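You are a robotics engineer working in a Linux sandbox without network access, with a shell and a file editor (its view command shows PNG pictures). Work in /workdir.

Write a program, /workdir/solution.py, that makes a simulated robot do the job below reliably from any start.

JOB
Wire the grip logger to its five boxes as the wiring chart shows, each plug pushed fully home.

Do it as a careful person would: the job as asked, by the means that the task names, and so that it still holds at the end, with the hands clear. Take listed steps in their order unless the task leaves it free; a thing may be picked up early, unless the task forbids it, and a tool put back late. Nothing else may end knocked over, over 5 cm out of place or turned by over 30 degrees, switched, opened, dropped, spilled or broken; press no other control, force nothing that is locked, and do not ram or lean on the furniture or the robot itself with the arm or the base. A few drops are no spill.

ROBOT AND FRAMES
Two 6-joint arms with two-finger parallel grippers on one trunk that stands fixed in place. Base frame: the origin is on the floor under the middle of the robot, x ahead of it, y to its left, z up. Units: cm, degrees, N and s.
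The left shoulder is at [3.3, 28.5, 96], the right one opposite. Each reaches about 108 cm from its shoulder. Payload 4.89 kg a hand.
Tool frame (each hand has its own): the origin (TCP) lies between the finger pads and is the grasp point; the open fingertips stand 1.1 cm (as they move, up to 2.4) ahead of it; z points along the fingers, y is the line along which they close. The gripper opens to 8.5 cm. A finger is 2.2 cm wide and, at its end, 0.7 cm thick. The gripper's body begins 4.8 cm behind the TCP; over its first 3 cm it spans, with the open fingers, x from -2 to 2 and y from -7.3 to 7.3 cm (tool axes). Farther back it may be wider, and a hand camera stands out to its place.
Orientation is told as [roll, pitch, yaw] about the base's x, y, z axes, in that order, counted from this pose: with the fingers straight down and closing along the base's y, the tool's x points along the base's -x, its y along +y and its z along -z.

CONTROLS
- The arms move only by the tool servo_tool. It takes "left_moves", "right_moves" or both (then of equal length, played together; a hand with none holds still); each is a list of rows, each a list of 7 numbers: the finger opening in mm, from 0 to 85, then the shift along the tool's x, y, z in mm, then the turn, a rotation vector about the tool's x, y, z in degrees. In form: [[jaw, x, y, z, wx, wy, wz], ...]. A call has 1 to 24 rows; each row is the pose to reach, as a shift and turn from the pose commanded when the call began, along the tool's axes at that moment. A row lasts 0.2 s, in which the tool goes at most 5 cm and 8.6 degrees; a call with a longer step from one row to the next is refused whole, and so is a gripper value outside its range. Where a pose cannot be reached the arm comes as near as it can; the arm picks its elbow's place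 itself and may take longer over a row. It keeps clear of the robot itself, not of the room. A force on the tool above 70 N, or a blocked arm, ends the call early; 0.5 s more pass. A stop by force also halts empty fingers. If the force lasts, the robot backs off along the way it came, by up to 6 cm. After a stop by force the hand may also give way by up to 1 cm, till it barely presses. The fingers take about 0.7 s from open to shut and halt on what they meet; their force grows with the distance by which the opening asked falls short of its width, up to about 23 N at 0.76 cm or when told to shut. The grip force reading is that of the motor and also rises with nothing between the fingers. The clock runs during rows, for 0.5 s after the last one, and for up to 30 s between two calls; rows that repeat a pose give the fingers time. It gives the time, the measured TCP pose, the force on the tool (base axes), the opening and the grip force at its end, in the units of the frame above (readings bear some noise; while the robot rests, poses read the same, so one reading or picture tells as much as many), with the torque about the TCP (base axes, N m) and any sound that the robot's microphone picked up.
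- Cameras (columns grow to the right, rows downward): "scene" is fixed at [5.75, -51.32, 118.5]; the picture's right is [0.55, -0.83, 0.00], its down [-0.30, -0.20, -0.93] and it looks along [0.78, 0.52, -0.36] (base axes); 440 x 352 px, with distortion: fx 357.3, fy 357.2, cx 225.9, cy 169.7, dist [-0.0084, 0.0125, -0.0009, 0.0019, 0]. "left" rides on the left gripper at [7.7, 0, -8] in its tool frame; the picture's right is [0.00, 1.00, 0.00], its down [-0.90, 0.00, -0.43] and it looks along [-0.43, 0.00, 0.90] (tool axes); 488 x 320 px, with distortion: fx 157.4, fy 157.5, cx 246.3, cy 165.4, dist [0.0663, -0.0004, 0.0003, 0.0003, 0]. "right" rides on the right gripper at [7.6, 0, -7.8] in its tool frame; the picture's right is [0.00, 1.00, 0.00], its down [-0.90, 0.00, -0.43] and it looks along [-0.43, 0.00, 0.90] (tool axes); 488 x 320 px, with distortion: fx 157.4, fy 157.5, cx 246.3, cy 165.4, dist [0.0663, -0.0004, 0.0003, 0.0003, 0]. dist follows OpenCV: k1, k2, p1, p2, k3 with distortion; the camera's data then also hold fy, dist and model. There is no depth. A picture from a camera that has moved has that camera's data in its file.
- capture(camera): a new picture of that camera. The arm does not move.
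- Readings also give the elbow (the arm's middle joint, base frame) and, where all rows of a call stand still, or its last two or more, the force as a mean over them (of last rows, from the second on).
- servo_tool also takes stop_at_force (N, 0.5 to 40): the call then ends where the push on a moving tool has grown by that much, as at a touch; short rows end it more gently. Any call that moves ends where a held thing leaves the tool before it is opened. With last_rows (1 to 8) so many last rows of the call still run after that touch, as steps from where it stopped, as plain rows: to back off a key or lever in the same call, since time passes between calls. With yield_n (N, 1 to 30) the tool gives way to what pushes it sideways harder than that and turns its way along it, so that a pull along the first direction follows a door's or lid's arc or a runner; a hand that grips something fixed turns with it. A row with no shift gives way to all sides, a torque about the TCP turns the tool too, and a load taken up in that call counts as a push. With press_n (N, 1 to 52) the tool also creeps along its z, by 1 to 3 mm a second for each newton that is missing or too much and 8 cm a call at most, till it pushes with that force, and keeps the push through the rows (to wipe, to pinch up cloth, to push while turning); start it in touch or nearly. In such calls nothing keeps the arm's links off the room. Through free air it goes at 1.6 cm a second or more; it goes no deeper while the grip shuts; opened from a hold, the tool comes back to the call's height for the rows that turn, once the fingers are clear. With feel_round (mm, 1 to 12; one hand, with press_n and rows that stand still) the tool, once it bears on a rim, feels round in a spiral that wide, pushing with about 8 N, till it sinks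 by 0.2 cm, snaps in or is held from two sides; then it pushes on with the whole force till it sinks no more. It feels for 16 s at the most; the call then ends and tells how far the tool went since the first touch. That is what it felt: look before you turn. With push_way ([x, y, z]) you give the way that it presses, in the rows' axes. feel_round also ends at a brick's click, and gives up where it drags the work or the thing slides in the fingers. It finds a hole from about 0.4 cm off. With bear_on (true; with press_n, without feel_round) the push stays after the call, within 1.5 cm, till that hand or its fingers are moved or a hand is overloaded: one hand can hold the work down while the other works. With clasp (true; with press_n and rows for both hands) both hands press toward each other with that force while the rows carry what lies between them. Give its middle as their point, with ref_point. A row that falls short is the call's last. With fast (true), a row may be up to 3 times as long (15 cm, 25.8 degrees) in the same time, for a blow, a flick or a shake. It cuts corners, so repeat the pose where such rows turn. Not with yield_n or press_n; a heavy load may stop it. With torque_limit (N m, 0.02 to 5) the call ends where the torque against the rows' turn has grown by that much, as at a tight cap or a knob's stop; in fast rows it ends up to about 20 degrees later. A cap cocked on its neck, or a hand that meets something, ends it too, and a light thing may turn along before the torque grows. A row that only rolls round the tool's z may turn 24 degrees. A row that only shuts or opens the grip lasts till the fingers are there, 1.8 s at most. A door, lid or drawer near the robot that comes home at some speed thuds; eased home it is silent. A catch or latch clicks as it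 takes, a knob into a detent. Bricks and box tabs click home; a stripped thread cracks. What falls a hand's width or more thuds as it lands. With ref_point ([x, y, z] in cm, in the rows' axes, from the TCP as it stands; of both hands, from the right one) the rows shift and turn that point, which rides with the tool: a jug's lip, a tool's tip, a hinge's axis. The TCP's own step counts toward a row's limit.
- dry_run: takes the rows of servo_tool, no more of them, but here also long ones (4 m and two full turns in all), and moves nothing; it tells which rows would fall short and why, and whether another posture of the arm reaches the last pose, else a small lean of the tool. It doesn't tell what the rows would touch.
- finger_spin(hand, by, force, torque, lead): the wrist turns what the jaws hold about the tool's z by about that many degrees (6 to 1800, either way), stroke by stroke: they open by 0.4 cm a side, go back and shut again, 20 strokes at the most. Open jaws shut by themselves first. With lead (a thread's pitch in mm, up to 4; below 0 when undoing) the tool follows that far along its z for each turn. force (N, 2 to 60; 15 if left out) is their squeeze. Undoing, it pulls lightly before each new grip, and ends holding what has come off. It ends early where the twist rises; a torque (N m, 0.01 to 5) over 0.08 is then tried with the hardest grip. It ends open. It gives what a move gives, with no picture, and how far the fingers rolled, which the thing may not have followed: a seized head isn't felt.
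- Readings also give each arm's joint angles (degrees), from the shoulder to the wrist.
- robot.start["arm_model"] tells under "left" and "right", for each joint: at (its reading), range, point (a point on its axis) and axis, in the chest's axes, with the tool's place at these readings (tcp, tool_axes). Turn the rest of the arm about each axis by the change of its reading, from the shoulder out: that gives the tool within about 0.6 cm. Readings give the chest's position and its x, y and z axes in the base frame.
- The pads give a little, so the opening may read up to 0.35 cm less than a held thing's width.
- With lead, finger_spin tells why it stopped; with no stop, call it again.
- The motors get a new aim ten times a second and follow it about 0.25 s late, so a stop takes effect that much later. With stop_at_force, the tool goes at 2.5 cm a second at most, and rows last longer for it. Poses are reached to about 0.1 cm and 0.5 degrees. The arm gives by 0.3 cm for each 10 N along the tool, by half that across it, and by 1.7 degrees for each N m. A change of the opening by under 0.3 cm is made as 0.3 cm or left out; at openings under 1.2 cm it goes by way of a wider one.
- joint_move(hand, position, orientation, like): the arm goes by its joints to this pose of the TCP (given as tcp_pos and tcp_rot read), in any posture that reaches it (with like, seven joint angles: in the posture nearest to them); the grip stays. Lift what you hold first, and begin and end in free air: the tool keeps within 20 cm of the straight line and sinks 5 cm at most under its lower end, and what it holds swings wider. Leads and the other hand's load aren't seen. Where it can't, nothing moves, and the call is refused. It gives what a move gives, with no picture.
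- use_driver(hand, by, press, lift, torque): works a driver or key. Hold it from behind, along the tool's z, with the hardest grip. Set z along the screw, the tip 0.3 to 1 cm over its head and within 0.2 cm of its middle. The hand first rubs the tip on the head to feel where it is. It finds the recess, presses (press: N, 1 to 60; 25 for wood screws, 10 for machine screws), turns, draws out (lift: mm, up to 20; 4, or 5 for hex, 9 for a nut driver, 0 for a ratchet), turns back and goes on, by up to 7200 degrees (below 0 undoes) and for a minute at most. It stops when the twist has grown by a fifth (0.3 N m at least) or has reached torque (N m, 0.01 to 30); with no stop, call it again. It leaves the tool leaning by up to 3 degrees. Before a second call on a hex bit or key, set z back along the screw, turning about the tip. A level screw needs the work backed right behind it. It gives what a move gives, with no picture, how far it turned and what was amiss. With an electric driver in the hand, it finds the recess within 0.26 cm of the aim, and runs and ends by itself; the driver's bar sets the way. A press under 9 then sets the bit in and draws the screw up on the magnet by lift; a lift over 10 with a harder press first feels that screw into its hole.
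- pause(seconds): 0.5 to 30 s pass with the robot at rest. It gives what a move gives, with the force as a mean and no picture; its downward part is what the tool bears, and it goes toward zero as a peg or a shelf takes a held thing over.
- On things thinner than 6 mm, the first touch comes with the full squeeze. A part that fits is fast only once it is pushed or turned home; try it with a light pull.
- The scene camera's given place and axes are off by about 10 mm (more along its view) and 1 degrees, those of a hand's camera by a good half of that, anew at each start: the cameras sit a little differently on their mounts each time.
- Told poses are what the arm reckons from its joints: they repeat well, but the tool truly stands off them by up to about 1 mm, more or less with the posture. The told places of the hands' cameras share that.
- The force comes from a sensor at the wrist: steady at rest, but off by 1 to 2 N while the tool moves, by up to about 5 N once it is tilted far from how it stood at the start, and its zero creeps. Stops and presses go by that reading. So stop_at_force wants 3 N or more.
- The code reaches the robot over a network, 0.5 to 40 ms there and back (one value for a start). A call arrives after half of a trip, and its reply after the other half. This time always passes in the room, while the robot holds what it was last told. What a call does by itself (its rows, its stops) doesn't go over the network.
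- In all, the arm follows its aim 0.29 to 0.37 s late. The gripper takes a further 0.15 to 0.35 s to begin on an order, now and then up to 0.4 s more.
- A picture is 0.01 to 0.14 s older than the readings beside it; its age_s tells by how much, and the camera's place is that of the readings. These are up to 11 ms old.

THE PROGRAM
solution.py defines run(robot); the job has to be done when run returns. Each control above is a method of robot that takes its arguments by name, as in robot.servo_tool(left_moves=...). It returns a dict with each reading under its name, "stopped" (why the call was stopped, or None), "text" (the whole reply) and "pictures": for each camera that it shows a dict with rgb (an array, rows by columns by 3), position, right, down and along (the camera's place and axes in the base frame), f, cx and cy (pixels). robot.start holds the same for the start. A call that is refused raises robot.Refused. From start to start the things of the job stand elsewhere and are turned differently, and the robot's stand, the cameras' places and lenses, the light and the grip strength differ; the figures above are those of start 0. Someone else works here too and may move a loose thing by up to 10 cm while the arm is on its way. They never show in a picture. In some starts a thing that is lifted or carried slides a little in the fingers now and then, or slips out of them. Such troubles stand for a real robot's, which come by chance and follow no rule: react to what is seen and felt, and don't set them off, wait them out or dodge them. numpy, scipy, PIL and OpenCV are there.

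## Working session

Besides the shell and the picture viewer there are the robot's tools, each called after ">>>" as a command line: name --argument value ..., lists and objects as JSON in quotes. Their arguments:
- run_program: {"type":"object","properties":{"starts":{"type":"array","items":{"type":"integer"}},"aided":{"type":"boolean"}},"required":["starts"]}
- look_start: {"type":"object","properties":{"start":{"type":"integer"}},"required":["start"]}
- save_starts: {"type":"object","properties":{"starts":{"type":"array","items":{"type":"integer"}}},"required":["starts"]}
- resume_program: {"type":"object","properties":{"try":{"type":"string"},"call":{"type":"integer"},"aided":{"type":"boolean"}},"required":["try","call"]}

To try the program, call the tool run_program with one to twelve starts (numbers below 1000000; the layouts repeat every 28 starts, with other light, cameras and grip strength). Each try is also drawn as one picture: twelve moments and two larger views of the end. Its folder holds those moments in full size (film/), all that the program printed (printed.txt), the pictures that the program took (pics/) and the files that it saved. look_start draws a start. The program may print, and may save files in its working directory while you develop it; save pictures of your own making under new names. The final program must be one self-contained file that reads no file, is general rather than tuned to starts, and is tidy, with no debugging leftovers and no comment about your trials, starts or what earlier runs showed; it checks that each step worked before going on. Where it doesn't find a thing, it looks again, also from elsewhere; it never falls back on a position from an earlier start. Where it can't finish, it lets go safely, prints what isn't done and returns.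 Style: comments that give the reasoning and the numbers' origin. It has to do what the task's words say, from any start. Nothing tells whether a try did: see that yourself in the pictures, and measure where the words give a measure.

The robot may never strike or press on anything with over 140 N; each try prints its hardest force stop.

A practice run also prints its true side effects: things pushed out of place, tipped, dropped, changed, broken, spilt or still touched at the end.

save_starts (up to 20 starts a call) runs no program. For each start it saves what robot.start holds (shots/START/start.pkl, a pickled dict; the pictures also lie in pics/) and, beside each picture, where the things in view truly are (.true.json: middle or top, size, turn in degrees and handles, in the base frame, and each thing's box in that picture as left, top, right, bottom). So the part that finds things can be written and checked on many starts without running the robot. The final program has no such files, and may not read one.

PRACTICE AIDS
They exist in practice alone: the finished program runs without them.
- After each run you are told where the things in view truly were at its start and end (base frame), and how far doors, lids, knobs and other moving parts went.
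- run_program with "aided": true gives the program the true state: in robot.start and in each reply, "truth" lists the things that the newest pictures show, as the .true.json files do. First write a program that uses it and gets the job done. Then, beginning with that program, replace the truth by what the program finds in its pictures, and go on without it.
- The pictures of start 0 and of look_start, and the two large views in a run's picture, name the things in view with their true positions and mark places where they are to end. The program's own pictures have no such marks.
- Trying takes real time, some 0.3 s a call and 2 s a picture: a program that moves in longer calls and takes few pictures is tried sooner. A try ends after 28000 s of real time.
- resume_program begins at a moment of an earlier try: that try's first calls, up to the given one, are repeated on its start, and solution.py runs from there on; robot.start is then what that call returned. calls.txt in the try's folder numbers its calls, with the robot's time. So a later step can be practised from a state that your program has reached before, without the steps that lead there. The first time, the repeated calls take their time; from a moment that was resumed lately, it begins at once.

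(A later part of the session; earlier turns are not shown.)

```bash
cd /workdir; cat solution.py; cat dev/geo.py dev/mont.py; python3 -c "
import pickle
s=pickle.load(open('shots/0/start.pkl','rb'))
print(s.keys())
import pprint
pprint.pprint(s['arm_model'],width=200,compact=True)
print(s['text'] if 'text' in s else '')
"; cat shots/0/pics/000_scene.true.json | head -c 3500
```

```text
import math, pickle
import numpy as np, cv2
from scipy.spatial.transform import Rotation as Rot

R0 = np.diag([-1.0, 1.0, -1.0])
def rpy(r, p, y):
    return Rot.from_euler('xyz', [r, p, y], degrees=True).as_matrix() @ R0

class Bot:
    def __init__(s, robot):
        s.r = robot; s.last = robot.start; s.jaw = {'left': 85, 'right': 85}; s.log = []
    def pose(s, h):
        return np.array(s.last[h + '_tcp_pos'], float), rpy(*s.last[h + '_tcp_rot'])
    def move(s, h, p, R=None, jaw=None, step=4.0, turn=8.0, hold=0, **kw):
        if jaw is not None: s.jaw[h] = jaw
        while True:
            p0, Rr = s.pose(h)
            Rt = Rr if R is None else R
            d = Rr.T @ (np.array(p, float) - p0); w = Rot.from_matrix(Rr.T @ Rt).as_rotvec(degrees=True)
            n = max(1, int(math.ceil(max(np.linalg.norm(d) / step, np.linalg.norm(w) / turn))))
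            m = min(n, 24)
            rows = [[s.jaw[h], *(d * 10 * k / n), *(w * k / n)] for k in range(1, m + 1)]
            rows += [rows[-1]] * min(hold, 24 - m)
            s.last = s.r.servo_tool(**{h + '_moves': [[float(v) for v in r] for r in rows]}, **kw)
            if s.last['stopped']: print('STOP', s.last['stopped'])
            if n <= 24 or s.last['stopped']: return s.last
    def cap(s, c, tag=''):
        r = s.r.capture(camera=c)
        p = dict(r['pictures'][c]); p['cam'] = c; p['tag'] = tag
        for k in r:
            if k not in ('pictures',): p['r_' + k] = r[k]
        s.log.append(p)
        return p
    def save(s, name='log.pkl'):
        pickle.dump(s.log, open(name, 'wb'))
    def move2(s, goals, step=4.5, turn=8.3):
        while True:
            D = {}
            for h, (p, R) in goals.items():
                p0, Rr = s.pose(h)
                D[h] = (Rr.T @ (np.array(p, float) - p0), Rot.from_matrix(Rr.T @ R).as_rotvec(degrees=True))
            n = max(1, int(math.ceil(max(max(np.linalg.norm(d) / step, np.linalg.norm(w) / turn) for d, w in D.values()))))
            m = min(n, 24)
            s.last = s.r.servo_tool(**{h + '_moves': [[float(v) for v in [s.jaw[h], *(d * 10 * k / n), *(w * k / n)]] for k in range(1, m + 1)] for h, (d, w) in D.items()})
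            if s.last['stopped']: print('STOP', s.last['stopped'])
            if n <= 24 or s.last['stopped']: return s.last
def att(yaw, tilt, spin=0):
    return Rot.from_euler('zyz', [spin, -tilt, yaw], degrees=True).as_matrix() @ R0

def show(r, h, tag=''):
    extra = [l for l in r['text'].split('\n') if 'sound' in l or 'click' in l or 'feel' in l]
    print(tag, r['clock'], r[h+'_tcp_pos'], r[h+'_tcp_rot'], 'F', r[h+'_contact_force'], 'T', r[h+'_wrist_torque'], 'w', r[h+'_width'], r[h+'_finger_force'], (r['stopped'] or '')[:40], extra)
def truth(b, cam, name):
    r = b.r.capture(camera=cam)
    print('     T', [(t['centre'], t.get('yaw'), t.get('tilt')) for t in r['truth'] if name in t['name'] and 'plug' in t['name']])
def rel(b, h, d, n=1, hold=0, jaw=None, **kw):
    if jaw is not None: b.jaw[h] = jaw
    p, R = b.pose(h); d = R.T @ np.array(d, float) * 10
    rows = [[b.jaw[h], *[float(v) for v in d * k / n], 0, 0, 0] for k in range(1, n + 1)]
    b.last = b.r.servo_tool(**{h + '_moves': rows + [rows[-1]] * hold}, **kw); return b.last
P = {'black': (1.4, .95, 1.3), 'red': (.6, 3.0, 1.5), 'white': (1.45, .9, 1.1), 'green': (1.25, 1.3, 1.3)}
def pick(b, h, name, c, yaw):
    a = yaw + 90; d = np.array([math.cos(math.radians(a)), math.sin(math.radians(a))])
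    g = np.array(c) + d * (P[name][0] - 1.9)
    j1 = b.last[h + '_joint angles'][0]
    pl = math.degrees(math.atan2(g[1] - (42 if h == 'left' else -42), g[0] - 6)) + (11 if h == 'left' else -11)
    a = pl + (a - pl + 180) % 360 - 180
    b.move(h, [*g, 92], rpy(0, 0, a / 2), jaw=32)
    b.move(h, [*g, 86], rpy(0, 0, a))
    b.move(h, [*g, 77.5], rpy(0, 0, a))
    b.move(h, [*g, 76.6], rpy(0, 0, a))
    show(rel(b, h, [0, 0, 0], jaw=0, hold=2), h, 'grip'); z = b.pose(h)[0][2]
    b.move(h, [*g, 86], rpy(0, 0, a))
    return a, z - 74 - P[name][2] / 2
def run(robot):
    b = Bot(robot)
    b.move2({'right': ([55, -45, 100], rpy(0, 0, 0)), 'left': ([55, 30, 100], rpy(0, 0, 0))})
    for h, name, c, yaw, y in (('left', 'black', (67.5, 12.8), 83, 6.7), ('left', 'red', (77.2, 25.2), 84, 2.3), ('right', 'white', (79.1, -33.9), 84, -6.52), ('right', 'green', (69.6, -15.1), 124, -10.92)):
        print('==', name)
        a, dz = pick(b, h, name, c, yaw)
        x0 = 86.46 - 1.9 - P[name][1]
        p = b.pose(h)[0]
        b.move(h, [(p[0] + 78) / 2, (p[1] + y) / 2, 86], rpy(0, 0, a / 2))
        b.move(h, [x0 - 3, y, 84], rpy(0, 0, 0))
        b.move(h, [x0 - 1, y, 77.58 + dz], rpy(0, 0, 0))
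        show(b.move(h, [x0 - .3, y, 77.58 + dz], rpy(0, 0, 0)), h); b.cap(h); truth(b, 'scene', name)
        print('x0', x0, 'z', 77.58 + dz)
        st = .2 if P[name][1] < 2 else .35
        for k in range(18):
            r = rel(b, h, [st, 0, 0]); show(r, h)
            if r[h + '_contact_force'][0] < -32: break
        b.cap(h); truth(b, 'scene', name)
        show(rel(b, h, [-.4, 0, 0]), h, 'back')
        show(rel(b, h, [-.3, 0, 0]), h, 'back')
        show(rel(b, h, [0, 0, 0], jaw=30, hold=3), h, 'open'); b.cap(h); truth(b, 'scene', name)
        rel(b, h, [-1, 0, 8], n=3); b.cap(h)
        b.move(h, [60, 30 if h == 'left' else -35, 100], rpy(0, 0, 0))
    b.save()
import numpy as np, cv2, pickle, json
from scipy.spatial.transform import Rotation as Rot
def camR(p): 
    M=np.array([p['right'],p['down'],p['along']],float).T
    u,_,vt=np.linalg.svd(M); return u@vt
def K(p): return np.array([[p['f'],0,p['cx']],[0,p['fy'],p['cy']],[0,0,1.]])
def proj(p,X):
    X=np.atleast_2d(X); c=(X-np.array(p['position']))@camR(p)
    return cv2.projectPoints(c.astype(float),np.zeros(3),np.zeros(3),K(p),np.array(p['dist'],float))[0][:,0]
def ray(p,uv):
    uv=np.atleast_2d(np.array(uv,float))
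    n=cv2.undistortPointsIter(uv[:,None],K(p),np.array(p['dist'],float),None,None,(3,50,1e-9))[:,0]
    d=np.c_[n,np.ones(len(n))]@camR(p).T
    return d/np.linalg.norm(d,axis=1)[:,None]
def onz(p,uv,z):
    d=ray(p,uv); o=np.array(p['position']); return o+d*((z-o[2])/d[:,2])[:,None]
def ortho(p,o,ex,ey,w,h,res):
    g=np.mgrid[0:int(h/res),0:int(w/res)]
    X=np.array(o)+g[1].reshape(-1,1)*res*np.array(ex)+g[0].reshape(-1,1)*res*np.array(ey)
    uv=proj(p,X).astype(np.float32).reshape(g.shape[1],g.shape[2],2)
    return cv2.remap(p['rgb'],uv[...,0],uv[...,1],cv2.INTER_CUBIC)
import sys, cv2, numpy as np, os
# mont.py out cols scale files... (hand pictures are turned upright)
out, cols, sc = sys.argv[1], int(sys.argv[2]), float(sys.argv[3])
ims=[]
for f in sys.argv[4:]:
    im=cv2.imread(f)
    if ('left' in f or 'right' in f) and im.shape[:2]==(320,488): im=im[::-1,::-1].copy()
    im=cv2.resize(im,None,fx=sc,fy=sc,interpolation=cv2.INTER_CUBIC)
    cv2.putText(im,os.path.basename(f)[:-4],(5,16),0,0.55,(0,255,255),1)
    ims.append(im)
H=max(i.shape[0] for i in ims); W=max(i.shape[1] for i in ims)
ims=[cv2.copyMakeBorder(i,0,H-i.shape[0],0,W-i.shape[1],0) for i in ims]
while len(ims)%cols: ims.append(np.zeros_like(ims[0]))
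cv2.imwrite(out,np.vstack([np.hstack(ims[i:i+cols]) for i in range(0,len(ims),cols)]))
dict_keys(['stopped', 'text', 'clock', 'left_tcp_pos', 'left_tcp_rot', 'left_contact_force', 'left_wrist_torque', 'left_width', 'left_finger_force', 'left_joint angles', 'left_elbow', 'right_tcp_pos', 'right_tcp_rot', 'right_contact_force', 'right_wrist_torque', 'right_width', 'right_finger_force', 'right_joint angles', 'right_elbow', 'chest position', 'chest axes', 'pictures', 'arm_model'])
{'left': {'at': [11.4, 2.71, 0.0, 98.74, 101.48, 89.99, 11.43],
          'axis': [[0.0, 0.0, -1.0], [0.1977, 0.9803, 0.0], [0.0, 0.0, 0.0], [0.1977, 0.9803, 0.0], [-0.1977, -0.9803, 0.0], [0.9803, -0.1977, 0.0004], [-0.0004, 0.0002, 1.0]],
          'point': [[6.0, 42.0, 0.0], [3.27, 28.47, 0.0], [3.27, 28.47, 0.0], [7.83, 40.92, 42.45], [45.49, 33.32, 34.67], [42.98, 20.87, 34.67], [52.79, 18.89, 24.67]],
          'range': [[-170.0, 170.0], [-95.0, 112.0], [0.0, 0.0], [2.0, 164.0], [-66.0, 273.0], [-170.0, 170.0], [-175.0, 175.0]],
          'slides': [False, False, False, False, False, False, False],
          'tcp': [52.79, 18.89, 10.47],
          'tool_axes': [[-1.0, -0.0004, -0.0004], [-0.0004, 1.0, -0.0002], [0.0004, -0.0002, -1.0]]},
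 'right': {'at': [8.6, 0.2, 0.0, 103.09, 103.33, 90.04, 8.65],
           'axis': [[0.0, 0.0, 1.0], [-0.1495, 0.9888, 0.0], [0.0, 0.0, 0.0], [-0.1495, 0.9888, 0.0], [0.1495, -0.9888, 0.0], [-0.9888, -0.1495, -0.0007], [0.0008, -0.0006, -1.0]],
           'point': [[6.0, -42.0, 0.0], [3.94, -28.36, 0.0], [3.94, -28.36, 0.0], [6.04, -41.29, 42.5], [43.76, -35.58, 33.49], [41.86, -23.03, 33.49], [51.76, -21.54, 23.49]],
           'range': [[-170.0, 170.0], [-95.0, 112.0], [0.0, 0.0], [2.0, 164.0], [-66.0, 273.0], [-170.0, 170.0], [-175.0, 175.0]],
           'slides': [False, False, False, False, False, False, False],
           'tcp': [51.77, -21.55, 9.29],
           'tool_axes': [[-1.0, 0.0009, -0.0008], [0.0009, 1.0, -0.0006], [0.0008, -0.0006, -1.0]]}}
clock: 0.0
left_tcp_pos: [52.81, 18.87, 106.46]
left_tcp_rot: [0.0, 0.0, 0.0]
left_contact_force: [0.0, 0.0, 0.0]
left_wrist_torque: [0.0, 0.0, 0.0]
left_width: 8.52
left_finger_force: 0.0
left_joint angles: [11.4, 2.7, 0.0, 98.7, 101.5, 90.0, 11.4]
left_elbow: [7.81, 40.9, 138.5]
right_tcp_pos: [51.77, -21.55, 105.29]
right_tcp_rot: [0.0, 0.0, -0.1]
right_contact_force: [0.0, 0.0, 0.0]
right_wrist_torque: [0.0, 0.0, 0.0]
right_width: 8.52
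right_finger_force: 0.1
right_joint angles: [8.6, 0.2, 0.0, 103.1, 103.3, 90.0, 8.7]
right_elbow: [6.0, -41.3, 138.49]
chest position: [0.0, 0.01, 95.99]
chest axes: [[1.0, -0.0004, 0.0], [0.0004, 1.0, 0.0], [0.0, 0.0, 1.0]]
{"time_s": 0.0, "things": [{"name": "black lead", "centre": [76.2, 17.5, 74.2], "corners": [[80.1, 11.8, 74.2], [81.1, 21.9, 74.2], [71.2, 23.9, 74.6], [69.7, 12.6, 74.6]], "top_z": 74.6, "box": [129, 186, 181, 207]}, {"name": "black plug", "centre": [67.5, 12.8, 74.6], "size": [1.3, 1.3, 4.8], "yaw": 83.0, "tilt": 90, "foot_top_z": [74.0, 75.3], "box": [140, 206, 155, 214]}, {"name": "black plug", "centre": [68.9, 24.2, 74.6], "size": [1.3, 1.3, 4.8], "yaw": 83.0, "tilt": 90, "foot_top_z": [74.0, 75.3], "box": [114, 195, 129, 202]}, {"name": "red lead", "centre": [86.4, 30.6, 77.6], "corners": [[87.2, 21.8, 79.2], [90.7, 38.5, 78.1], [81.8, 36.2, 74.8], [80.7, 24.8, 74.8]], "top_z": 81.2, "box": [126, 155, 170, 184]}, {"name": "red plug", "centre": [77.2, 25.2, 74.7], "size": [1.5, 1.5, 7.2], "yaw": 84.0, "tilt": 90, "foot_top_z": [74.0, 75.5], "box": [130, 182, 150, 192]}, {"name": "red plug", "centre": [78.3, 36.5, 74.7], "size": [1.5, 1.5, 7.2], "yaw": 84.0, "tilt": 90, "foot_top_z": [74.0, 75.5], "box": [107, 175, 126, 183]}, {"name": "yellow lead", "centre": [79.4, -1.2, 74.3], "corners": [[74.7, -7.9, 74.7], [84.1, -6.0, 74.2], [82.5, 4.8, 74.2], [72.7, 3.3, 74.7]], "top_z": 74.7, "box": [187, 197, 240, 217]}, {"name": "yellow plug", "centre": [71.3, -8.5, 74.7], "size": [1.5, 1.5, 7.2], "yaw": 101.0, "tilt": 90, "foot_top_z": [74.0, 75.5], "box": [215, 217, 228, 232]}, {"name": "yellow plug", "centre": [69.2, 2.7, 74.7], "size": [1.5, 1.5, 7.2], "yaw": 101.0, "tilt": 90, "foot_top_z": [74.0, 75.5], "box": [173, 209, 188, 223]}, {"name": "white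 lead", "centre": [82.8, -38.5, 74.2], "corners": [[83.2, -46.3, 74.5], [87.3, -46.9, 74.2], [85.4, -31.3, 74.2], [75.8, -36.4, 74.3]], "top_z": 74.5, "box": [328, 226, 404, 255]}, {"name": "white plug", "centre": [81.0, -46.6, 74.5], "size": [1.7, 1.1, 4.7], "yaw": 97.0, "tilt": 90, "foot_top_z": [74.0, 75.1], "box": [391, 246, 401, 259]}, {"name": "white plug", "centre": [79.1, -33.9, 74.5], "size": [1.7, 1.1, 4.7], "yaw": 84.0, "tilt": 90, "foot_top_z": [74.0, 75.1], "box": [328, 234, 340, 246]}, {"name": "green lead", "centre": [79.3, -15.4, 74.2], "corners": [[78.0, -23.2, 74.6], [86.1, -17.4, 74.2], [80.7, -8.3, 74.2], [71.7, -13.7, 74.6]], "top_z": 74.6, "box": [237, 210, 288, 233]}, {"name": "green plug", "centre": [76.0, -24.5, 74.6], "size": [1.5, 1.3, 5.1], "yaw": 124.0, "tilt": 90, "foot_top_z": [74.0, 75.3], "box": [286, 228, 295, 241]}, {"name": "green plug", "centre": [69.6, -15.1, 74.6], "size": [1.5, 1.3, 5.1], "yaw": 124.0, "tilt": 90, "foot_top_z": [74.0, 75.3], "box": [238, 228, 245, 242]}]}
```

View /workdir/view/a.png

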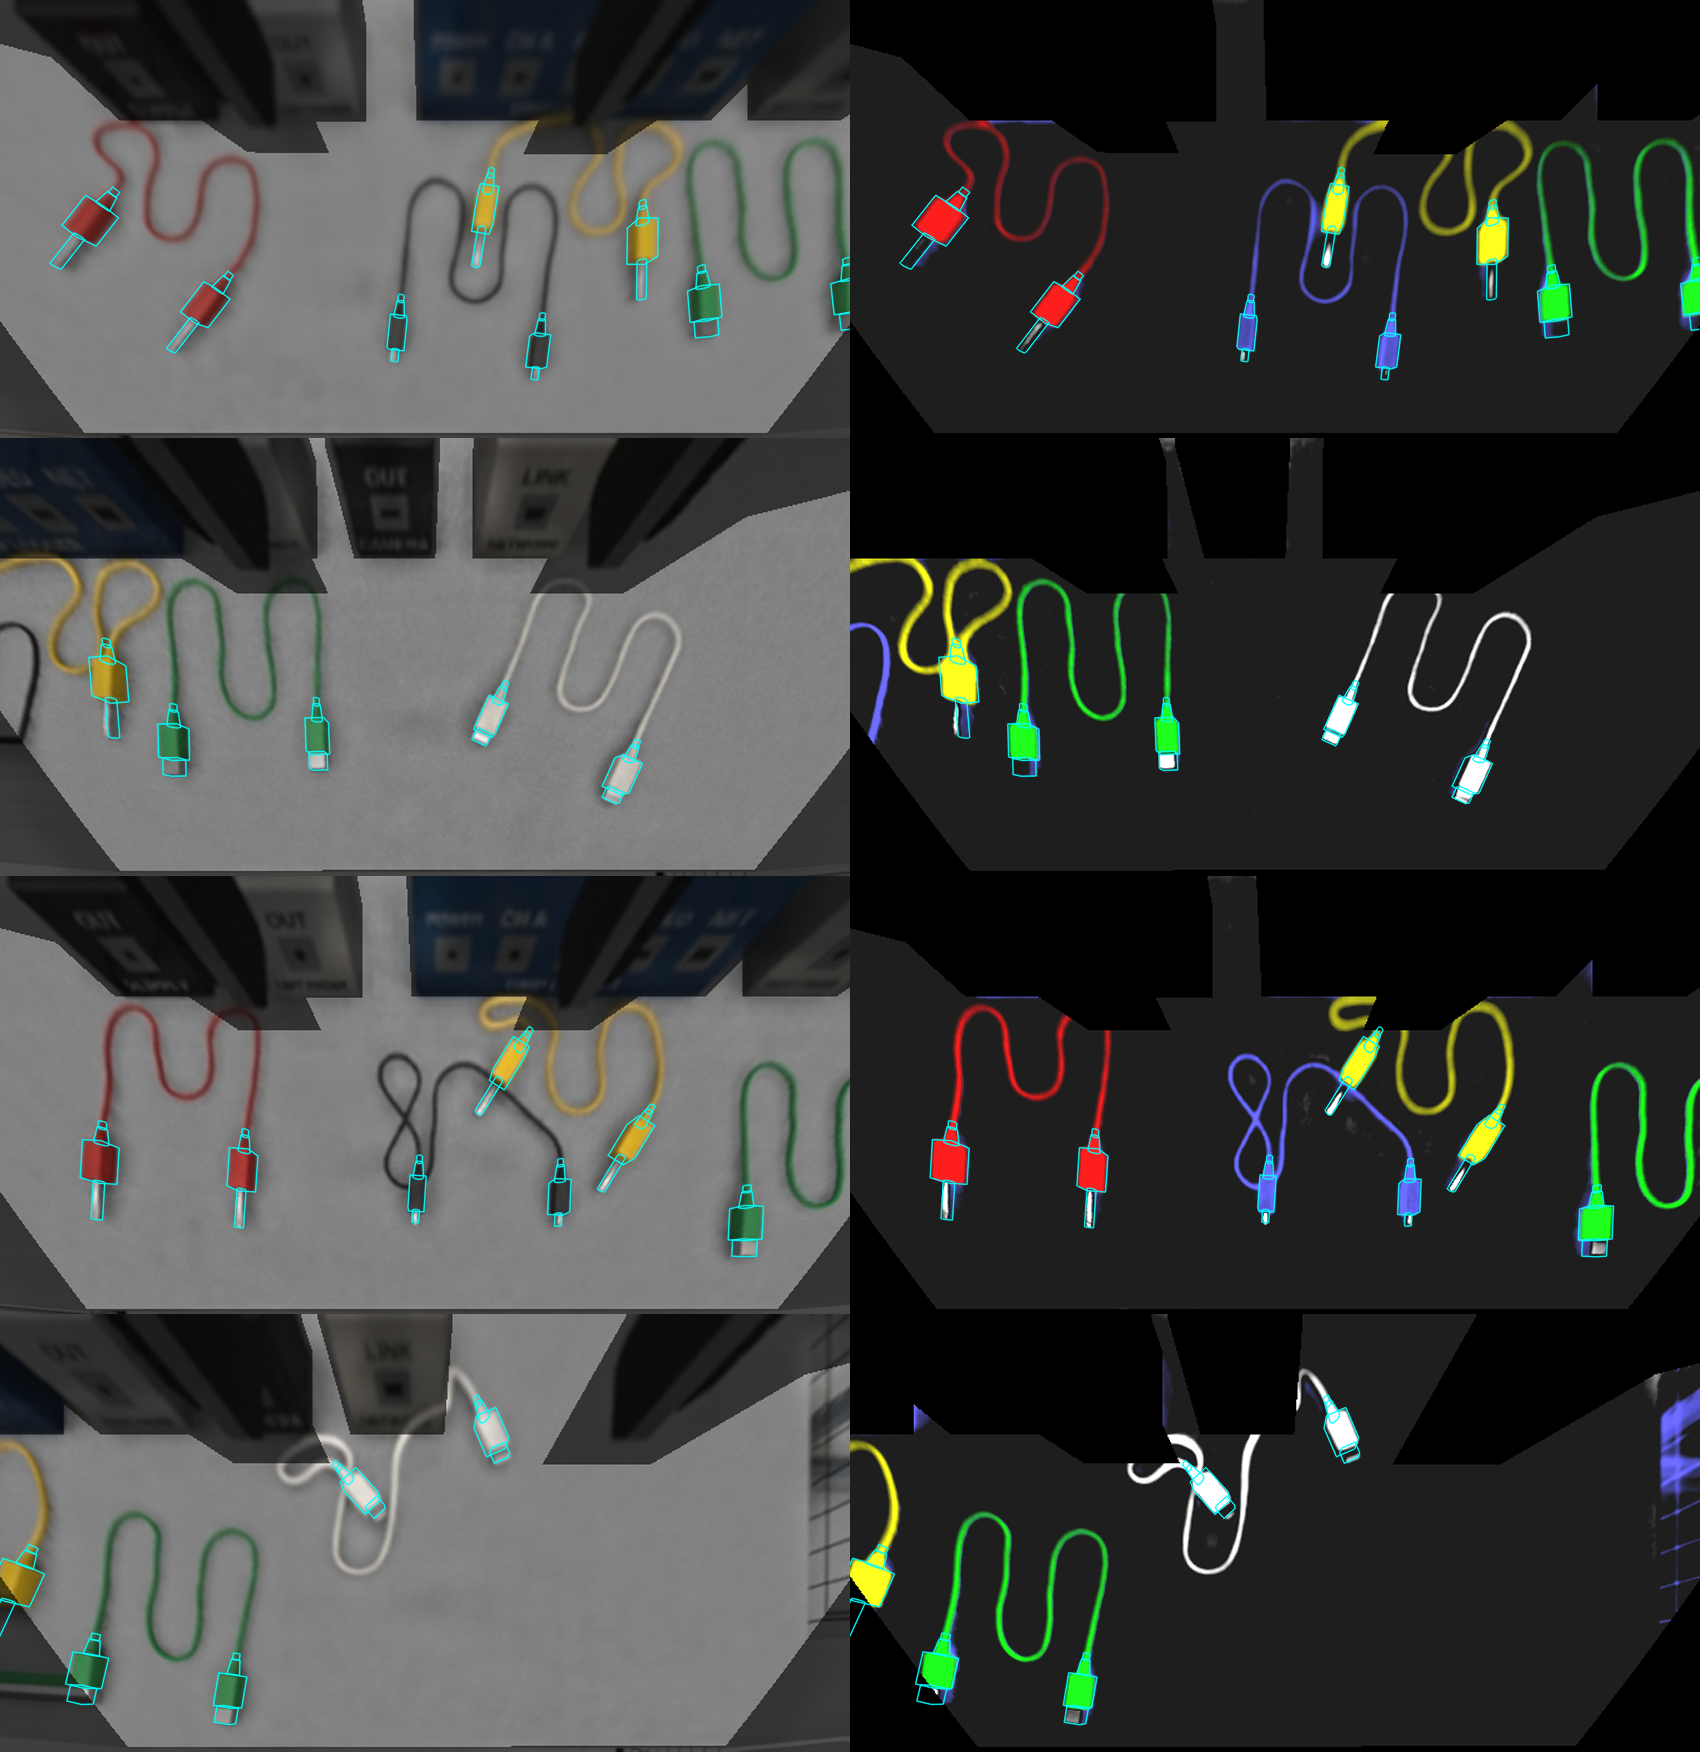

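```bash
cd /workdir; ls runs/007_start0/pics | grep png | tr '\n' ' '; ls runs/005_start0/pics | grep png | tr '\n' ' '; python3 - <<'E'
import pickle,cv2,numpy as np
ims=[]
for r in ('005','007'):
    L=pickle.load(open(f'runs/{r}_start0/log.pkl','rb'))
    print([ (p['cam'],p['tag']) for p in L])
    for p in L:
        if p['cam']=='scene': continue
        im=p['rgb'][::-1,::-1][40:200,182:302]
        ims.append(cv2.resize(im,None,fx=2,fy=2,interpolation=cv2.INTER_CUBIC))
while len(ims)%7: ims.append(ims[0]*0)
cv2.imwrite('view/a.png',np.vstack([np.hstack(ims[i:i+7]) for i in range(0,len(ims),7)])[...,::-1])
E
```

```text
000_left.png 000_right.png 000_scene.png 016_left.png 017_scene.png 033_left.png 034_scene.png 038_left.png 039_scene.png 041_left.png 057_left.png 058_scene.png 075_left.png 076_scene.png 080_left.png 081_scene.png 083_left.png 098_right.png 099_scene.png 117_right.png 118_scene.png 122_right.png 123_scene.png 125_right.png 140_right.png 141_scene.png 158_right.png 159_scene.png 163_right.png 164_scene.png 166_right.png 000_left.png 000_right.png 000_scene.png 005_left.png 007_left.png 011_left.png 012_scene.png 014_left.png 015_scene.png 017_left.png 018_scene.png 020_left.png 021_scene.png 023_left.png 024_scene.png 026_left.png 027_scene.png 029_left.png 030_scene.png [('left', ''), ('left', ''), ('left', ''), ('scene', ''), ('left', ''), ('left', ''), ('left', ''), ('left', ''), ('left', ''), ('left', '')]
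[('left', ''), ('left', ''), ('left', ''), ('left', ''), ('left', ''), ('left', ''), ('left', ''), ('left', ''), ('right', ''), ('right', ''), ('right', ''), ('right', ''), ('right', ''), ('right', ''), ('right', ''), ('right', '')]
```

View /workdir/view/a.png

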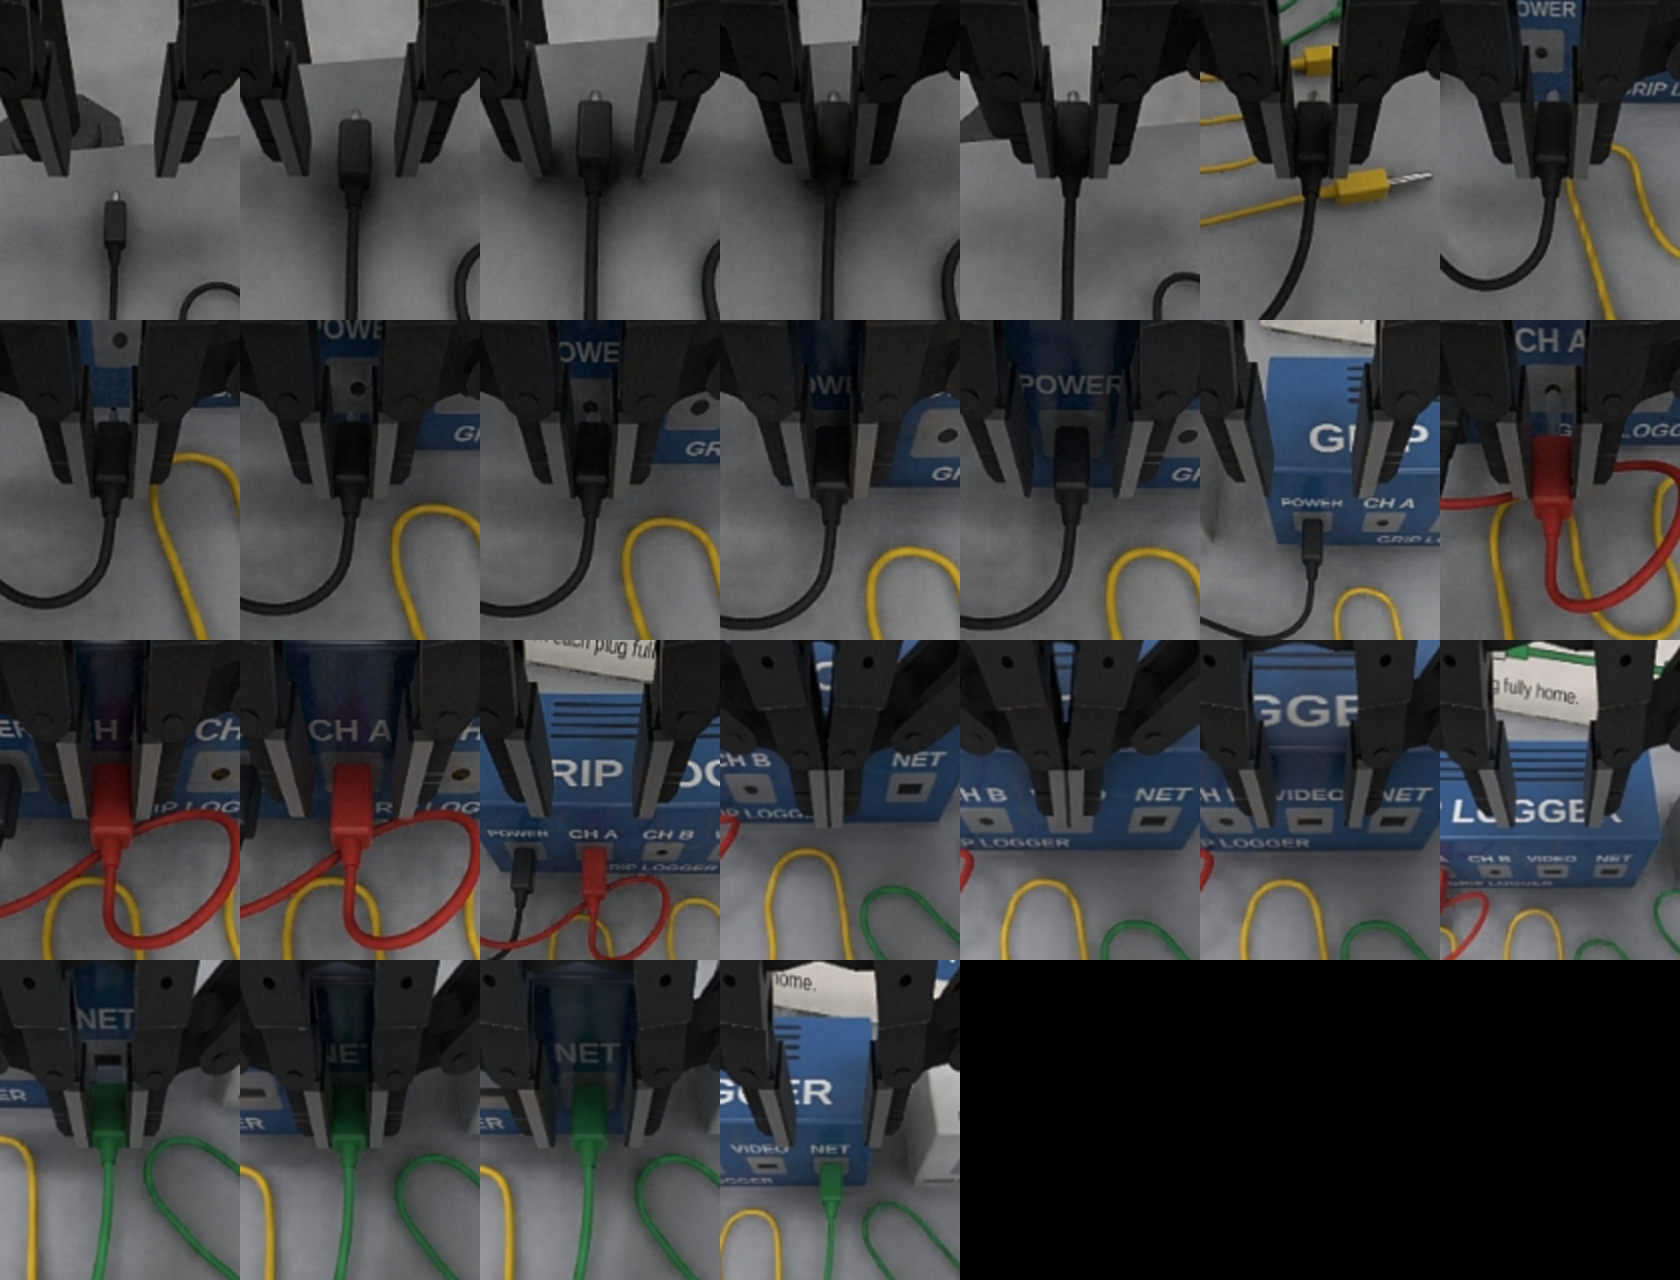

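```bash
cd /workdir; cat dev/t4.py; python3 - <<'E'
exec(open('/workdir/dev/lib.py').read())
L=pickle.load(open('runs/006_start0/log.pkl','rb'))
for p in L:
    e=Rotation.from_matrix(p['R']@np.diag([-1,1,-1.])).as_euler('xyz',degrees=True)
    print(p['cam'],p['pos'],e,np.array(p['position']))
for s in range(0,28,3):
    S=pickle.load(open(f'shots/{s}/start.pkl','rb'))
    print(s,S['chest position'],S['chest axes'][0],S['arm_model']['left']['point'][0],S['left_tcp_pos'],S['right_tcp_pos'],S['left_tcp_rot'])
E
head -c 1500 runs/007_start0/calls.txt; grep -n "grip" runs/007_start0/printed.txt
```

```text
exec(open('/workdir/dev/lib.py').read())
for s in (0,4,22,23,26,15):
    V=load_old(s); t=time.time()
    row=find_row([V[12],V[13],V[1],V[10]]); t1=time.time()
    y=row.middle[1]
    row,m,ag=adjust(V,row)
    print(s,round(y,2),row.middle,round(row.yaw,2),m['left'],m['right'],ag,round(t1-t,1),round(time.time()-t1,1))
    pickle.dump(([k.place for k in row.sockets],row.yaw,m),open(f'dev/cal{s}.pkl','wb'))
    idx=[2,3,8,9,0,1,10,11,12,13]
    row,m,ag=adjust([V[i] for i in idx],Row([k.place for k in row.sockets]))
    print('     ',row.middle,round(row.yaw,2),m['left'],m['right'],ag)
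ims=[]
for v in (V[12],V[13]):
    g=plane_grid(np.array([130,v.eye[1]+60,74]),np.array([0,-1.,0]),np.array([-1.,0,0]),600,400,.2)
    c,sh=v.sample(g); c[~sh]=c[~sh]*.6+(80,0,0); ims.append(c)
cv2.imwrite('view/a.png',np.hstack(ims)[...,::-1].clip(0,255).astype(np.uint8))
left [72.36 30.03 91.7 ] [-0.2 -4.9 -0.1] [63.97 30.03 98.88]
right [72.34 -9.99 91.73] [ 0.1 -4.9 -0.2] [ 64.09 -10.01  98.93]
left [77.03 25.74 88.86] [  0.4 -39.9 -35.1] [67.93 32.02 89.94]
right [ 77.09 -20.31  88.91] [  0.  -40.  -34.8] [ 68.14 -14.16  90.06]
left [75.6  29.38 88.01] [-40.1 -32.8  57.2] [65.96 23.94 88.84]
right [ 75.68 -18.61  87.97] [-40.3 -32.9  57.4] [ 66.22 -24.07  88.91]
left [75.7  12.53 88.08] [ 40.1 -33.  -57.3] [66.04 17.95 88.87]
right [ 75.62 -33.39  88.05] [ 40.  -32.8 -57.4] [ 66.16 -28.04  89.03]
left [77.03 14.41 88.76] [  0.3 -40.   34.9] [67.95  8.03 89.82]
right [ 77.01 -31.66  88.76] [  0.1 -40.   35.2] [ 68.12 -38.01  89.96]
left [72.35  3.98 91.81] [-0.1 -5.4  0.2] [63.87  3.95 98.89]
right [ 72.38 -38.    91.77] [ 0.  -5.2  0. ] [ 64.07 -38.04  98.95]
left [81.01 13.97 90.37] [ 0.1 -9.6 -0.2] [72.05 13.98 96.83]
right [ 80.93 -25.98  90.4 ] [-0.3 -9.8 -0. ] [ 72.1  -25.99  96.86]
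0 [0.0, 0.01, 95.99] [1.0, -0.0004, 0.0] [6.0, 42.0, 0.0] [52.81, 18.87, 106.46] [51.77, -21.55, 105.29] [0.0, 0.0, 0.0]
3 [0.01, 0.0, 96.0] [1.0, 0.0, 0.0] [6.0, 42.0, 0.0] [51.79, 21.5, 101.91] [53.25, -17.56, 108.62] [0.0, 0.1, 0.1]
6 [0.03, 0.01, 96.02] [1.0, -0.0004, 0.0] [6.0, 42.0, 0.0] [61.94, 24.67, 106.85] [60.53, -25.23, 102.14] [0.0, 0.0, 0.0]
9 [-0.0, -0.02, 95.99] [1.0, -0.0004, 0.0] [6.0, 42.0, 0.0] [55.54, 28.87, 105.67] [53.41, -17.04, 103.15] [0.1, 0.0, -0.1]
12 [-0.0, -0.0, 96.0] [1.0, 0.0, 0.0] [6.0, 42.0, 0.0] [54.38, 13.51, 107.99] [64.51, -43.63, 111.45] [0.0, 0.0, 0.0]
15 [0.01, -0.01, 95.99] [1.0, -0.0004, 0.0] [6.0, 42.0, 0.0] [60.13, 20.62, 110.75] [53.04, -18.03, 110.03] [0.0, 0.0, -0.1]
18 [0.01, -0.01, 96.02] [1.0, -0.0004, 0.0] [6.0, 42.0, 0.0] [61.28, 23.39, 105.08] [57.29, -37.28, 106.91] [-0.1, 0.0, 0.0]
21 [-0.01, 0.01, 96.01] [1.0, -0.0004, 0.0] [6.0, 42.0, 0.0] [60.16, 16.18, 107.57] [66.17, -35.81, 104.2] [0.0, 0.0, 0.0]
24 [-0.01, -0.02, 95.99] [1.0, -0.0004, 0.0] [6.0, 42.0, 0.0] [51.93, 20.87, 111.65] [51.93, -21.12, 103.03] [0.0, 0.0, -0.1]
27 [-0.01, 0.01, 96.01] [1.0, -0.0004, 0.0] [6.0, 42.0, 0.0] [56.73, 24.48, 104.86] [68.24, -40.03, 107.37] [-0.1, 0.1, 0.0]
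1 1.9 s servo_tool
2 5.0 s servo_tool
3 8.2 s servo_tool
4 9.5 s servo_tool
5 10.4 s servo_tool
6 12.1 s servo_tool
7 13.4 s servo_tool
8 16.5 s servo_tool
9 19.6 s servo_tool
10 20.7 s servo_tool
11 21.6 s servo_tool
12 21.6 s capture
13 21.6 s capture
14 22.6 s servo_tool
15 23.5 s servo_tool
16 24.4 s servo_tool
17 25.3 s servo_tool
18 26.2 s servo_tool
19 27.1 s servo_tool
20 28.0 s servo_tool
21 28.9 s servo_tool
22 29.8 s servo_tool
23 30.7 s servo_tool
24 31.6 s servo_tool
25 32.5 s servo_tool
26 33.5 s servo_tool
27 33.5 s capture
28 33.5 s capture
29 34.4 s servo_tool
30 35.3 s servo_tool
31 37.6 s servo_tool
32 37.6 s capture
33 37.6 s capture
34 39.0 s servo_tool
35 39.0 s capture
36 41.6 s servo_tool
37 44.5 s servo_tool
38 47.4 s servo_tool
39 48.9 s servo_tool
40 49.8 s servo_tool
41 51.7 s servo_tool
42 53.0 s servo_tool
43 55.9 s servo_tool
44 58.9 s servo_tool
45 60.2 s servo_tool
46 61.1 s servo_tool
47 61.1 s capture
48 61.2 s capture
49 62.1 s servo_tool
50 63.0 s servo_tool
51 63.9 s servo_tool
52 64.8 s servo_tool
53 65.7 s servo_tool
54 66.6 s servo_tool
55 67.5 s servo_tool
56 68.4 s servo_tool
57 69.3 s servo_tool
58 70.2 s servo_tool
59 71.2 s servo_tool
60 72.0 s servo_tool
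61 73.0 s servo_tool
62 73.9 s servo_tool
63 73.9 s capture
64 73.9 s capture
65 74.8 s servo_tool
66 75.7 s servo_tool
67 78.5 s servo_tool
68 78.5 s capture
69 78.5 s capture
70 79.8 s servo_tool
71 79.8 s capture
72 82.5 s servo_tool
73 85.6 s servo_tool
74 88.5 s servo_tool
72:grip 12.1 [67.95, 12.74, 76.63] [-0.2, -0.1, 172.7] F [0.0, -0.4, 0.4] T [0.05, -0.03, 0.01] w 1.32 22.4  []
25:grip 51.7 [78.52, 25.24, 77.55] [0.5, 0.2, 172.7] F [0.1, -0.6, 0.4] T [0.1, 0.02, 0.01] w 1.52 22.8  []
49:grip 92.4 [79.53, -33.66, 79.43] [0.5, 0.2, 171.6] F [-0.4, 0.1, 0.3] T [0.0, -0.07, 0.03] w 0.0 17.7  []
74:grip 132.4 [70.14, -14.74, 76.59] [-0.1, 0.2, -145.6] F [0.0, 0.0, 0.4] T [0.03, -0.01, 0.02] w 1.52 22.5  []
```

```bash
cd /workdir; cut -c1-150 runs/007_start0/printed.txt | sed -n '1,48p;73,96p' | sed 's/\[\]//; s/, /,/g'
```

```text
== black
grip 12.1 [67.95,12.74,76.63] [-0.2,-0.1,172.7] F [0.0,-0.4,0.4] T [0.05,-0.03,0.01] w 1.32 22.4  
 21.6 [83.34,6.66,79.53] [-0.1,0.0,0.0] F [-0.7,-0.4,-0.1] T [0.04,-0.11,-0.02] w 1.32 22.4  
     T [([83.8,6.6,77.5],-90.0,90),([68.9,24.2,74.6],83.0,90)]
x0 83.60999999999999 z 79.55999999999999
 22.6 [83.46,6.66,79.49] [-0.1,0.0,0.0] F [-0.4,-0.1,-0.7] T [0.0,-0.06,0.0] w 1.32 22.5  
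 23.5 [83.67,6.7,79.49] [-0.1,0.0,0.0] F [-0.7,-0.6,0.1] T [0.07,-0.1,-0.02] w 1.32 22.7  
 24.4 [83.74,6.77,79.6] [0.0,0.1,0.2] F [-4.8,3.1,2.2] T [0.11,0.04,0.08] w 1.28 22.6  
 25.3 [83.89,6.75,79.59] [0.1,0.3,0.2] F [-6.2,3.5,1.6] T [0.16,0.08,0.1] w 1.28 22.3  
 26.2 [84.08,6.77,79.58] [0.1,0.3,0.2] F [-8.4,3.3,3.2] T [0.15,0.08,0.1] w 1.28 22.7  
 27.1 [84.16,6.77,79.62] [0.1,0.4,0.2] F [-12.3,3.9,3.0] T [0.12,0.12,0.11] w 1.28 23.2  
 28.0 [84.5,6.77,79.58] [0.1,0.3,0.2] F [-8.2,4.1,2.5] T [0.11,0.06,0.11] w 1.28 22.8  
 28.9 [84.62,6.78,79.59] [0.1,0.4,0.2] F [-10.8,4.6,3.6] T [0.17,0.04,0.1] w 1.28 22.8  
 29.8 [84.63,6.78,79.59] [0.1,0.5,0.2] F [-14.5,4.4,4.3] T [0.14,0.13,0.07] w 1.28 23.0  
 30.7 [84.64,6.78,79.6] [0.2,0.8,0.1] F [-21.8,4.8,5.3] T [0.16,0.2,0.08] w 1.28 22.6  
 31.6 [84.67,6.77,79.58] [0.2,1.1,0.1] F [-24.9,5.9,5.9] T [0.19,0.32,0.07] w 1.28 22.9  
 32.5 [84.79,6.77,79.57] [0.3,1.6,0.1] F [-29.5,6.5,4.7] T [0.2,0.45,0.08] w 1.32 22.8  
 33.5 [84.95,6.74,79.53] [0.4,1.1,0.0] F [-34.1,7.2,4.9] T [0.25,0.11,0.02] w 1.32 22.9  
     T [([85.1,6.7,77.6],-90.0,91),([68.9,24.2,74.6],83.0,90)]
back 34.4 [84.95,6.75,79.52] [0.2,0.9,0.1] F [-17.6,5.4,1.9] T [0.19,0.27,0.07] w 1.32 22.9  
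back 35.3 [84.94,6.76,79.51] [0.1,0.6,0.1] F [-8.9,2.5,1.4] T [0.14,0.19,0.02] w 1.32 23.3  
open 37.6 [84.93,6.76,79.52] [0.1,0.7,0.1] F [-0.6,-0.6,-0.4] T [0.05,-0.08,0.0] w 3.0 0.2  
     T [([85.1,6.8,77.6],-90.0,91),([68.9,24.2,74.6],83.0,90)]
== red
grip 51.7 [78.52,25.24,77.55] [0.5,0.2,172.7] F [0.1,-0.6,0.4] T [0.1,0.02,0.01] w 1.52 22.8  
 61.1 [81.24,2.3,80.47] [-0.1,0.0,0.3] F [-0.3,0.4,0.3] T [-0.05,-0.04,0.0] w 1.52 22.9  
     T [([82.5,2.3,77.7],-89.0,90),([78.9,26.3,74.8],8.0,90)]
x0 81.55999999999999 z 80.38
 62.1 [81.65,2.31,80.48] [-0.1,0.0,0.3] F [-0.5,-0.6,-0.1] T [0.09,-0.06,0.0] w 1.52 22.8  
 63.0 [81.95,2.35,80.38] [0.0,0.2,0.3] F [-0.7,0.2,-1.7] T [0.03,0.09,0.03] w 1.52 23.3  
 63.9 [82.32,2.33,80.39] [-0.1,0.0,0.3] F [-0.3,0.5,-0.5] T [0.1,0.09,0.03] w 1.52 22.9  
 64.8 [82.58,2.34,80.37] [0.0,0.2,0.0] F [-2.9,1.0,-0.5] T [0.18,0.05,0.08] w 1.52 23.2  
 65.7 [82.9,2.36,80.38] [0.0,0.2,-0.1] F [-2.3,0.9,0.7] T [0.14,0.12,0.07] w 1.52 22.4  
 66.6 [83.29,2.35,80.38] [0.1,0.3,0.0] F [-3.2,1.4,0.6] T [0.12,0.02,0.08] w 1.52 23.1  
 67.5 [83.5,2.35,80.4] [0.1,0.5,0.1] F [-9.2,3.0,1.2] T [0.16,0.14,0.15] w 1.52 22.4  
 68.4 [83.62,2.35,80.42] [0.2,0.8,0.0] F [-15.2,2.8,2.9] T [0.19,0.16,0.14] w 1.52 22.6  
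 69.3 [84.17,2.37,80.41] [0.1,0.5,0.0] F [-8.0,2.0,1.5] T [0.14,0.19,0.1] w 1.52 23.3  
 70.2 [84.55,2.35,80.41] [0.2,0.5,0.0] F [-8.5,2.7,1.0] T [0.19,0.16,0.1] w 1.52 23.2  
 71.2 [84.66,2.34,80.42] [0.2,0.7,-0.1] F [-17.3,3.3,2.9] T [0.16,0.15,0.08] w 1.52 23.0  
 72.0 [84.69,2.33,80.42] [0.3,1.3,0.0] F [-25.6,6.0,3.7] T [0.17,0.33,0.15] w 1.52 22.7  
 73.0 [85.03,2.35,80.37] [0.3,1.6,-0.1] F [-25.7,5.3,3.6] T [0.19,0.53,0.11] w 1.52 22.6  
 73.9 [85.08,2.34,80.35] [0.3,1.1,0.0] F [-39.2,8.8,4.4] T [0.18,0.03,0.16] w 1.52 22.8  
     T [([85.9,2.4,77.6],-90.0,90),([78.9,26.3,74.8],8.0,90)]
back 74.8 [85.08,2.35,80.35] [0.3,1.0,0.0] F [-24.5,3.5,1.7] T [0.28,0.22,0.12] w 1.52 22.5  
back 75.7 [85.08,2.35,80.35] [0.2,1.0,-0.1] F [-13.8,3.7,0.0] T [0.13,0.34,0.1] w 1.52 22.7  
open 78.5 [85.08,2.36,80.36] [0.2,1.0,-0.1] F [-0.3,-0.6,0.5] T [0.07,-0.03,-0.01] w 3.0 0.1  
     T [([85.9,2.4,77.6],-90.0,90),([78.9,26.3,74.8],8.0,90)]
== white
== green
grip 132.4 [70.14,-14.74,76.59] [-0.1,0.2,-145.6] F [0.0,0.0,0.4] T [0.03,-0.01,0.02] w 1.52 22.5  
 141.2 [82.94,-10.95,79.5] [-0.2,0.1,0.0] F [-0.6,-0.2,0.1] T [0.03,-0.11,0.01] w 1.52 22.6  
     T [([75.8,-24.2,74.6],138.0,90),([83.5,-10.9,77.5],-90.0,90)]
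x0 83.25999999999999 z 79.52
 142.1 [83.12,-10.96,79.51] [-0.2,0.1,0.1] F [-1.1,0.1,-0.4] T [-0.02,-0.17,0.0] w 1.52 23.3  
 143.0 [83.34,-10.94,79.51] [-0.2,0.1,0.0] F [-1.0,-0.7,0.0] T [0.09,-0.14,0.0] w 1.52 22.7  
 143.9 [83.49,-10.91,79.5] [-0.1,0.2,0.2] F [-1.7,1.3,0.1] T [0.15,-0.02,0.06] w 1.52 23.1  
 144.8 [83.64,-10.86,79.55] [-0.1,0.3,0.2] F [-5.1,1.6,0.3] T [0.16,0.01,0.06] w 1.52 22.6  
 145.7 [83.78,-10.85,79.55] [-0.2,0.3,0.1] F [-6.4,1.0,0.3] T [0.09,0.04,0.04] w 1.52 23.1  
 146.6 [83.99,-10.9,79.53] [-0.1,0.2,0.2] F [-5.0,2.5,0.9] T [0.1,0.0,0.08] w 1.52 22.9  
 147.6 [84.11,-10.86,79.56] [-0.2,0.4,0.1] F [-8.3,0.7,2.2] T [0.11,0.08,0.05] w 1.52 22.6  
 148.5 [84.19,-10.86,79.54] [-0.2,0.6,0.2] F [-11.7,1.2,2.4] T [0.03,0.12,0.05] w 1.52 23.1  
 149.4 [84.28,-10.88,79.55] [-0.2,0.8,0.2] F [-15.9,1.4,2.8] T [0.05,0.13,0.05] w 1.52 22.9  
 150.3 [84.67,-10.9,79.53] [-0.2,0.5,0.2] F [-9.6,1.5,1.4] T [0.05,0.04,0.03] w 1.52 22.5  
 151.2 [84.68,-10.9,79.53] [-0.2,0.6,0.2] F [-14.8,0.8,2.4] T [0.04,0.1,0.02] w 1.52 22.6  
 152.1 [84.7,-10.89,79.55] [-0.3,1.0,0.1] F [-21.6,-0.7,4.1] T [0.01,0.17,-0.02] w 1.48 23.1  
 153.0 [84.73,-10.89,79.54] [-0.3,1.2,0.1] F [-25.3,-0.4,5.5] T [-0.02,0.29,-0.04] w 1.48 23.3  
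 153.9 [84.86,-10.86,79.47] [-0.3,1.6,0.1] F [-28.8,-0.8,5.3] T [0.01,0.45,-0.05] w 1.48 22.8  
 154.8 [84.88,-10.86,79.45] [-0.3,1.3,0.0] F [-35.6,-0.7,4.3] T [0.06,-0.01,-0.16] w 1.48 22.9  
     T [([75.8,-24.2,74.6],137.0,90),([85.3,-10.9,77.6],-90.0,91)]
back 155.8 [84.88,-10.87,79.45] [-0.2,1.2,0.1] F [-21.5,0.9,3.1] T [0.06,0.31,-0.02] w 1.48 23.0  
back 156.7 [84.87,-10.87,79.44] [-0.2,0.9,0.1] F [-14.0,1.2,3.2] T [0.02,0.21,0.0] w 1.48 22.8  
open 159.0 [84.86,-10.87,79.44] [-0.1,1.0,0.2] F [-0.3,0.0,0.4] T [-0.01,-0.06,-0.01] w 3.0 0.0  
```

```bash
cd /workdir; python3 - <<'E'
import json
for s in range(28):
    T={}
    for c in ('scene','left','right'):
        for t in json.load(open(f'shots/{s}/pics/000_{c}.true.json'))['things']:
            if 'plug' not in t['name'] and 'lead' not in t['name']: T[t['name']]=t
    print(s,[(t['centre'],t.get('size'),t.get('yaw'),t.get('tilt'),t.get('foot_top_z')) for t in T.values()])
E
python3 dev/mont.py view/a.png 2 1.6 shots/0/pics/000_scene.png shots/15/pics/000_scene.png
```

```text
0 []
1 []
2 []
3 []
4 []
5 []
6 []
7 []
8 []
9 []
10 []
11 []
12 []
13 []
14 []
15 []
16 []
17 []
18 []
19 []
20 []
21 []
22 []
23 []
24 []
25 []
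26 []
27 []
```

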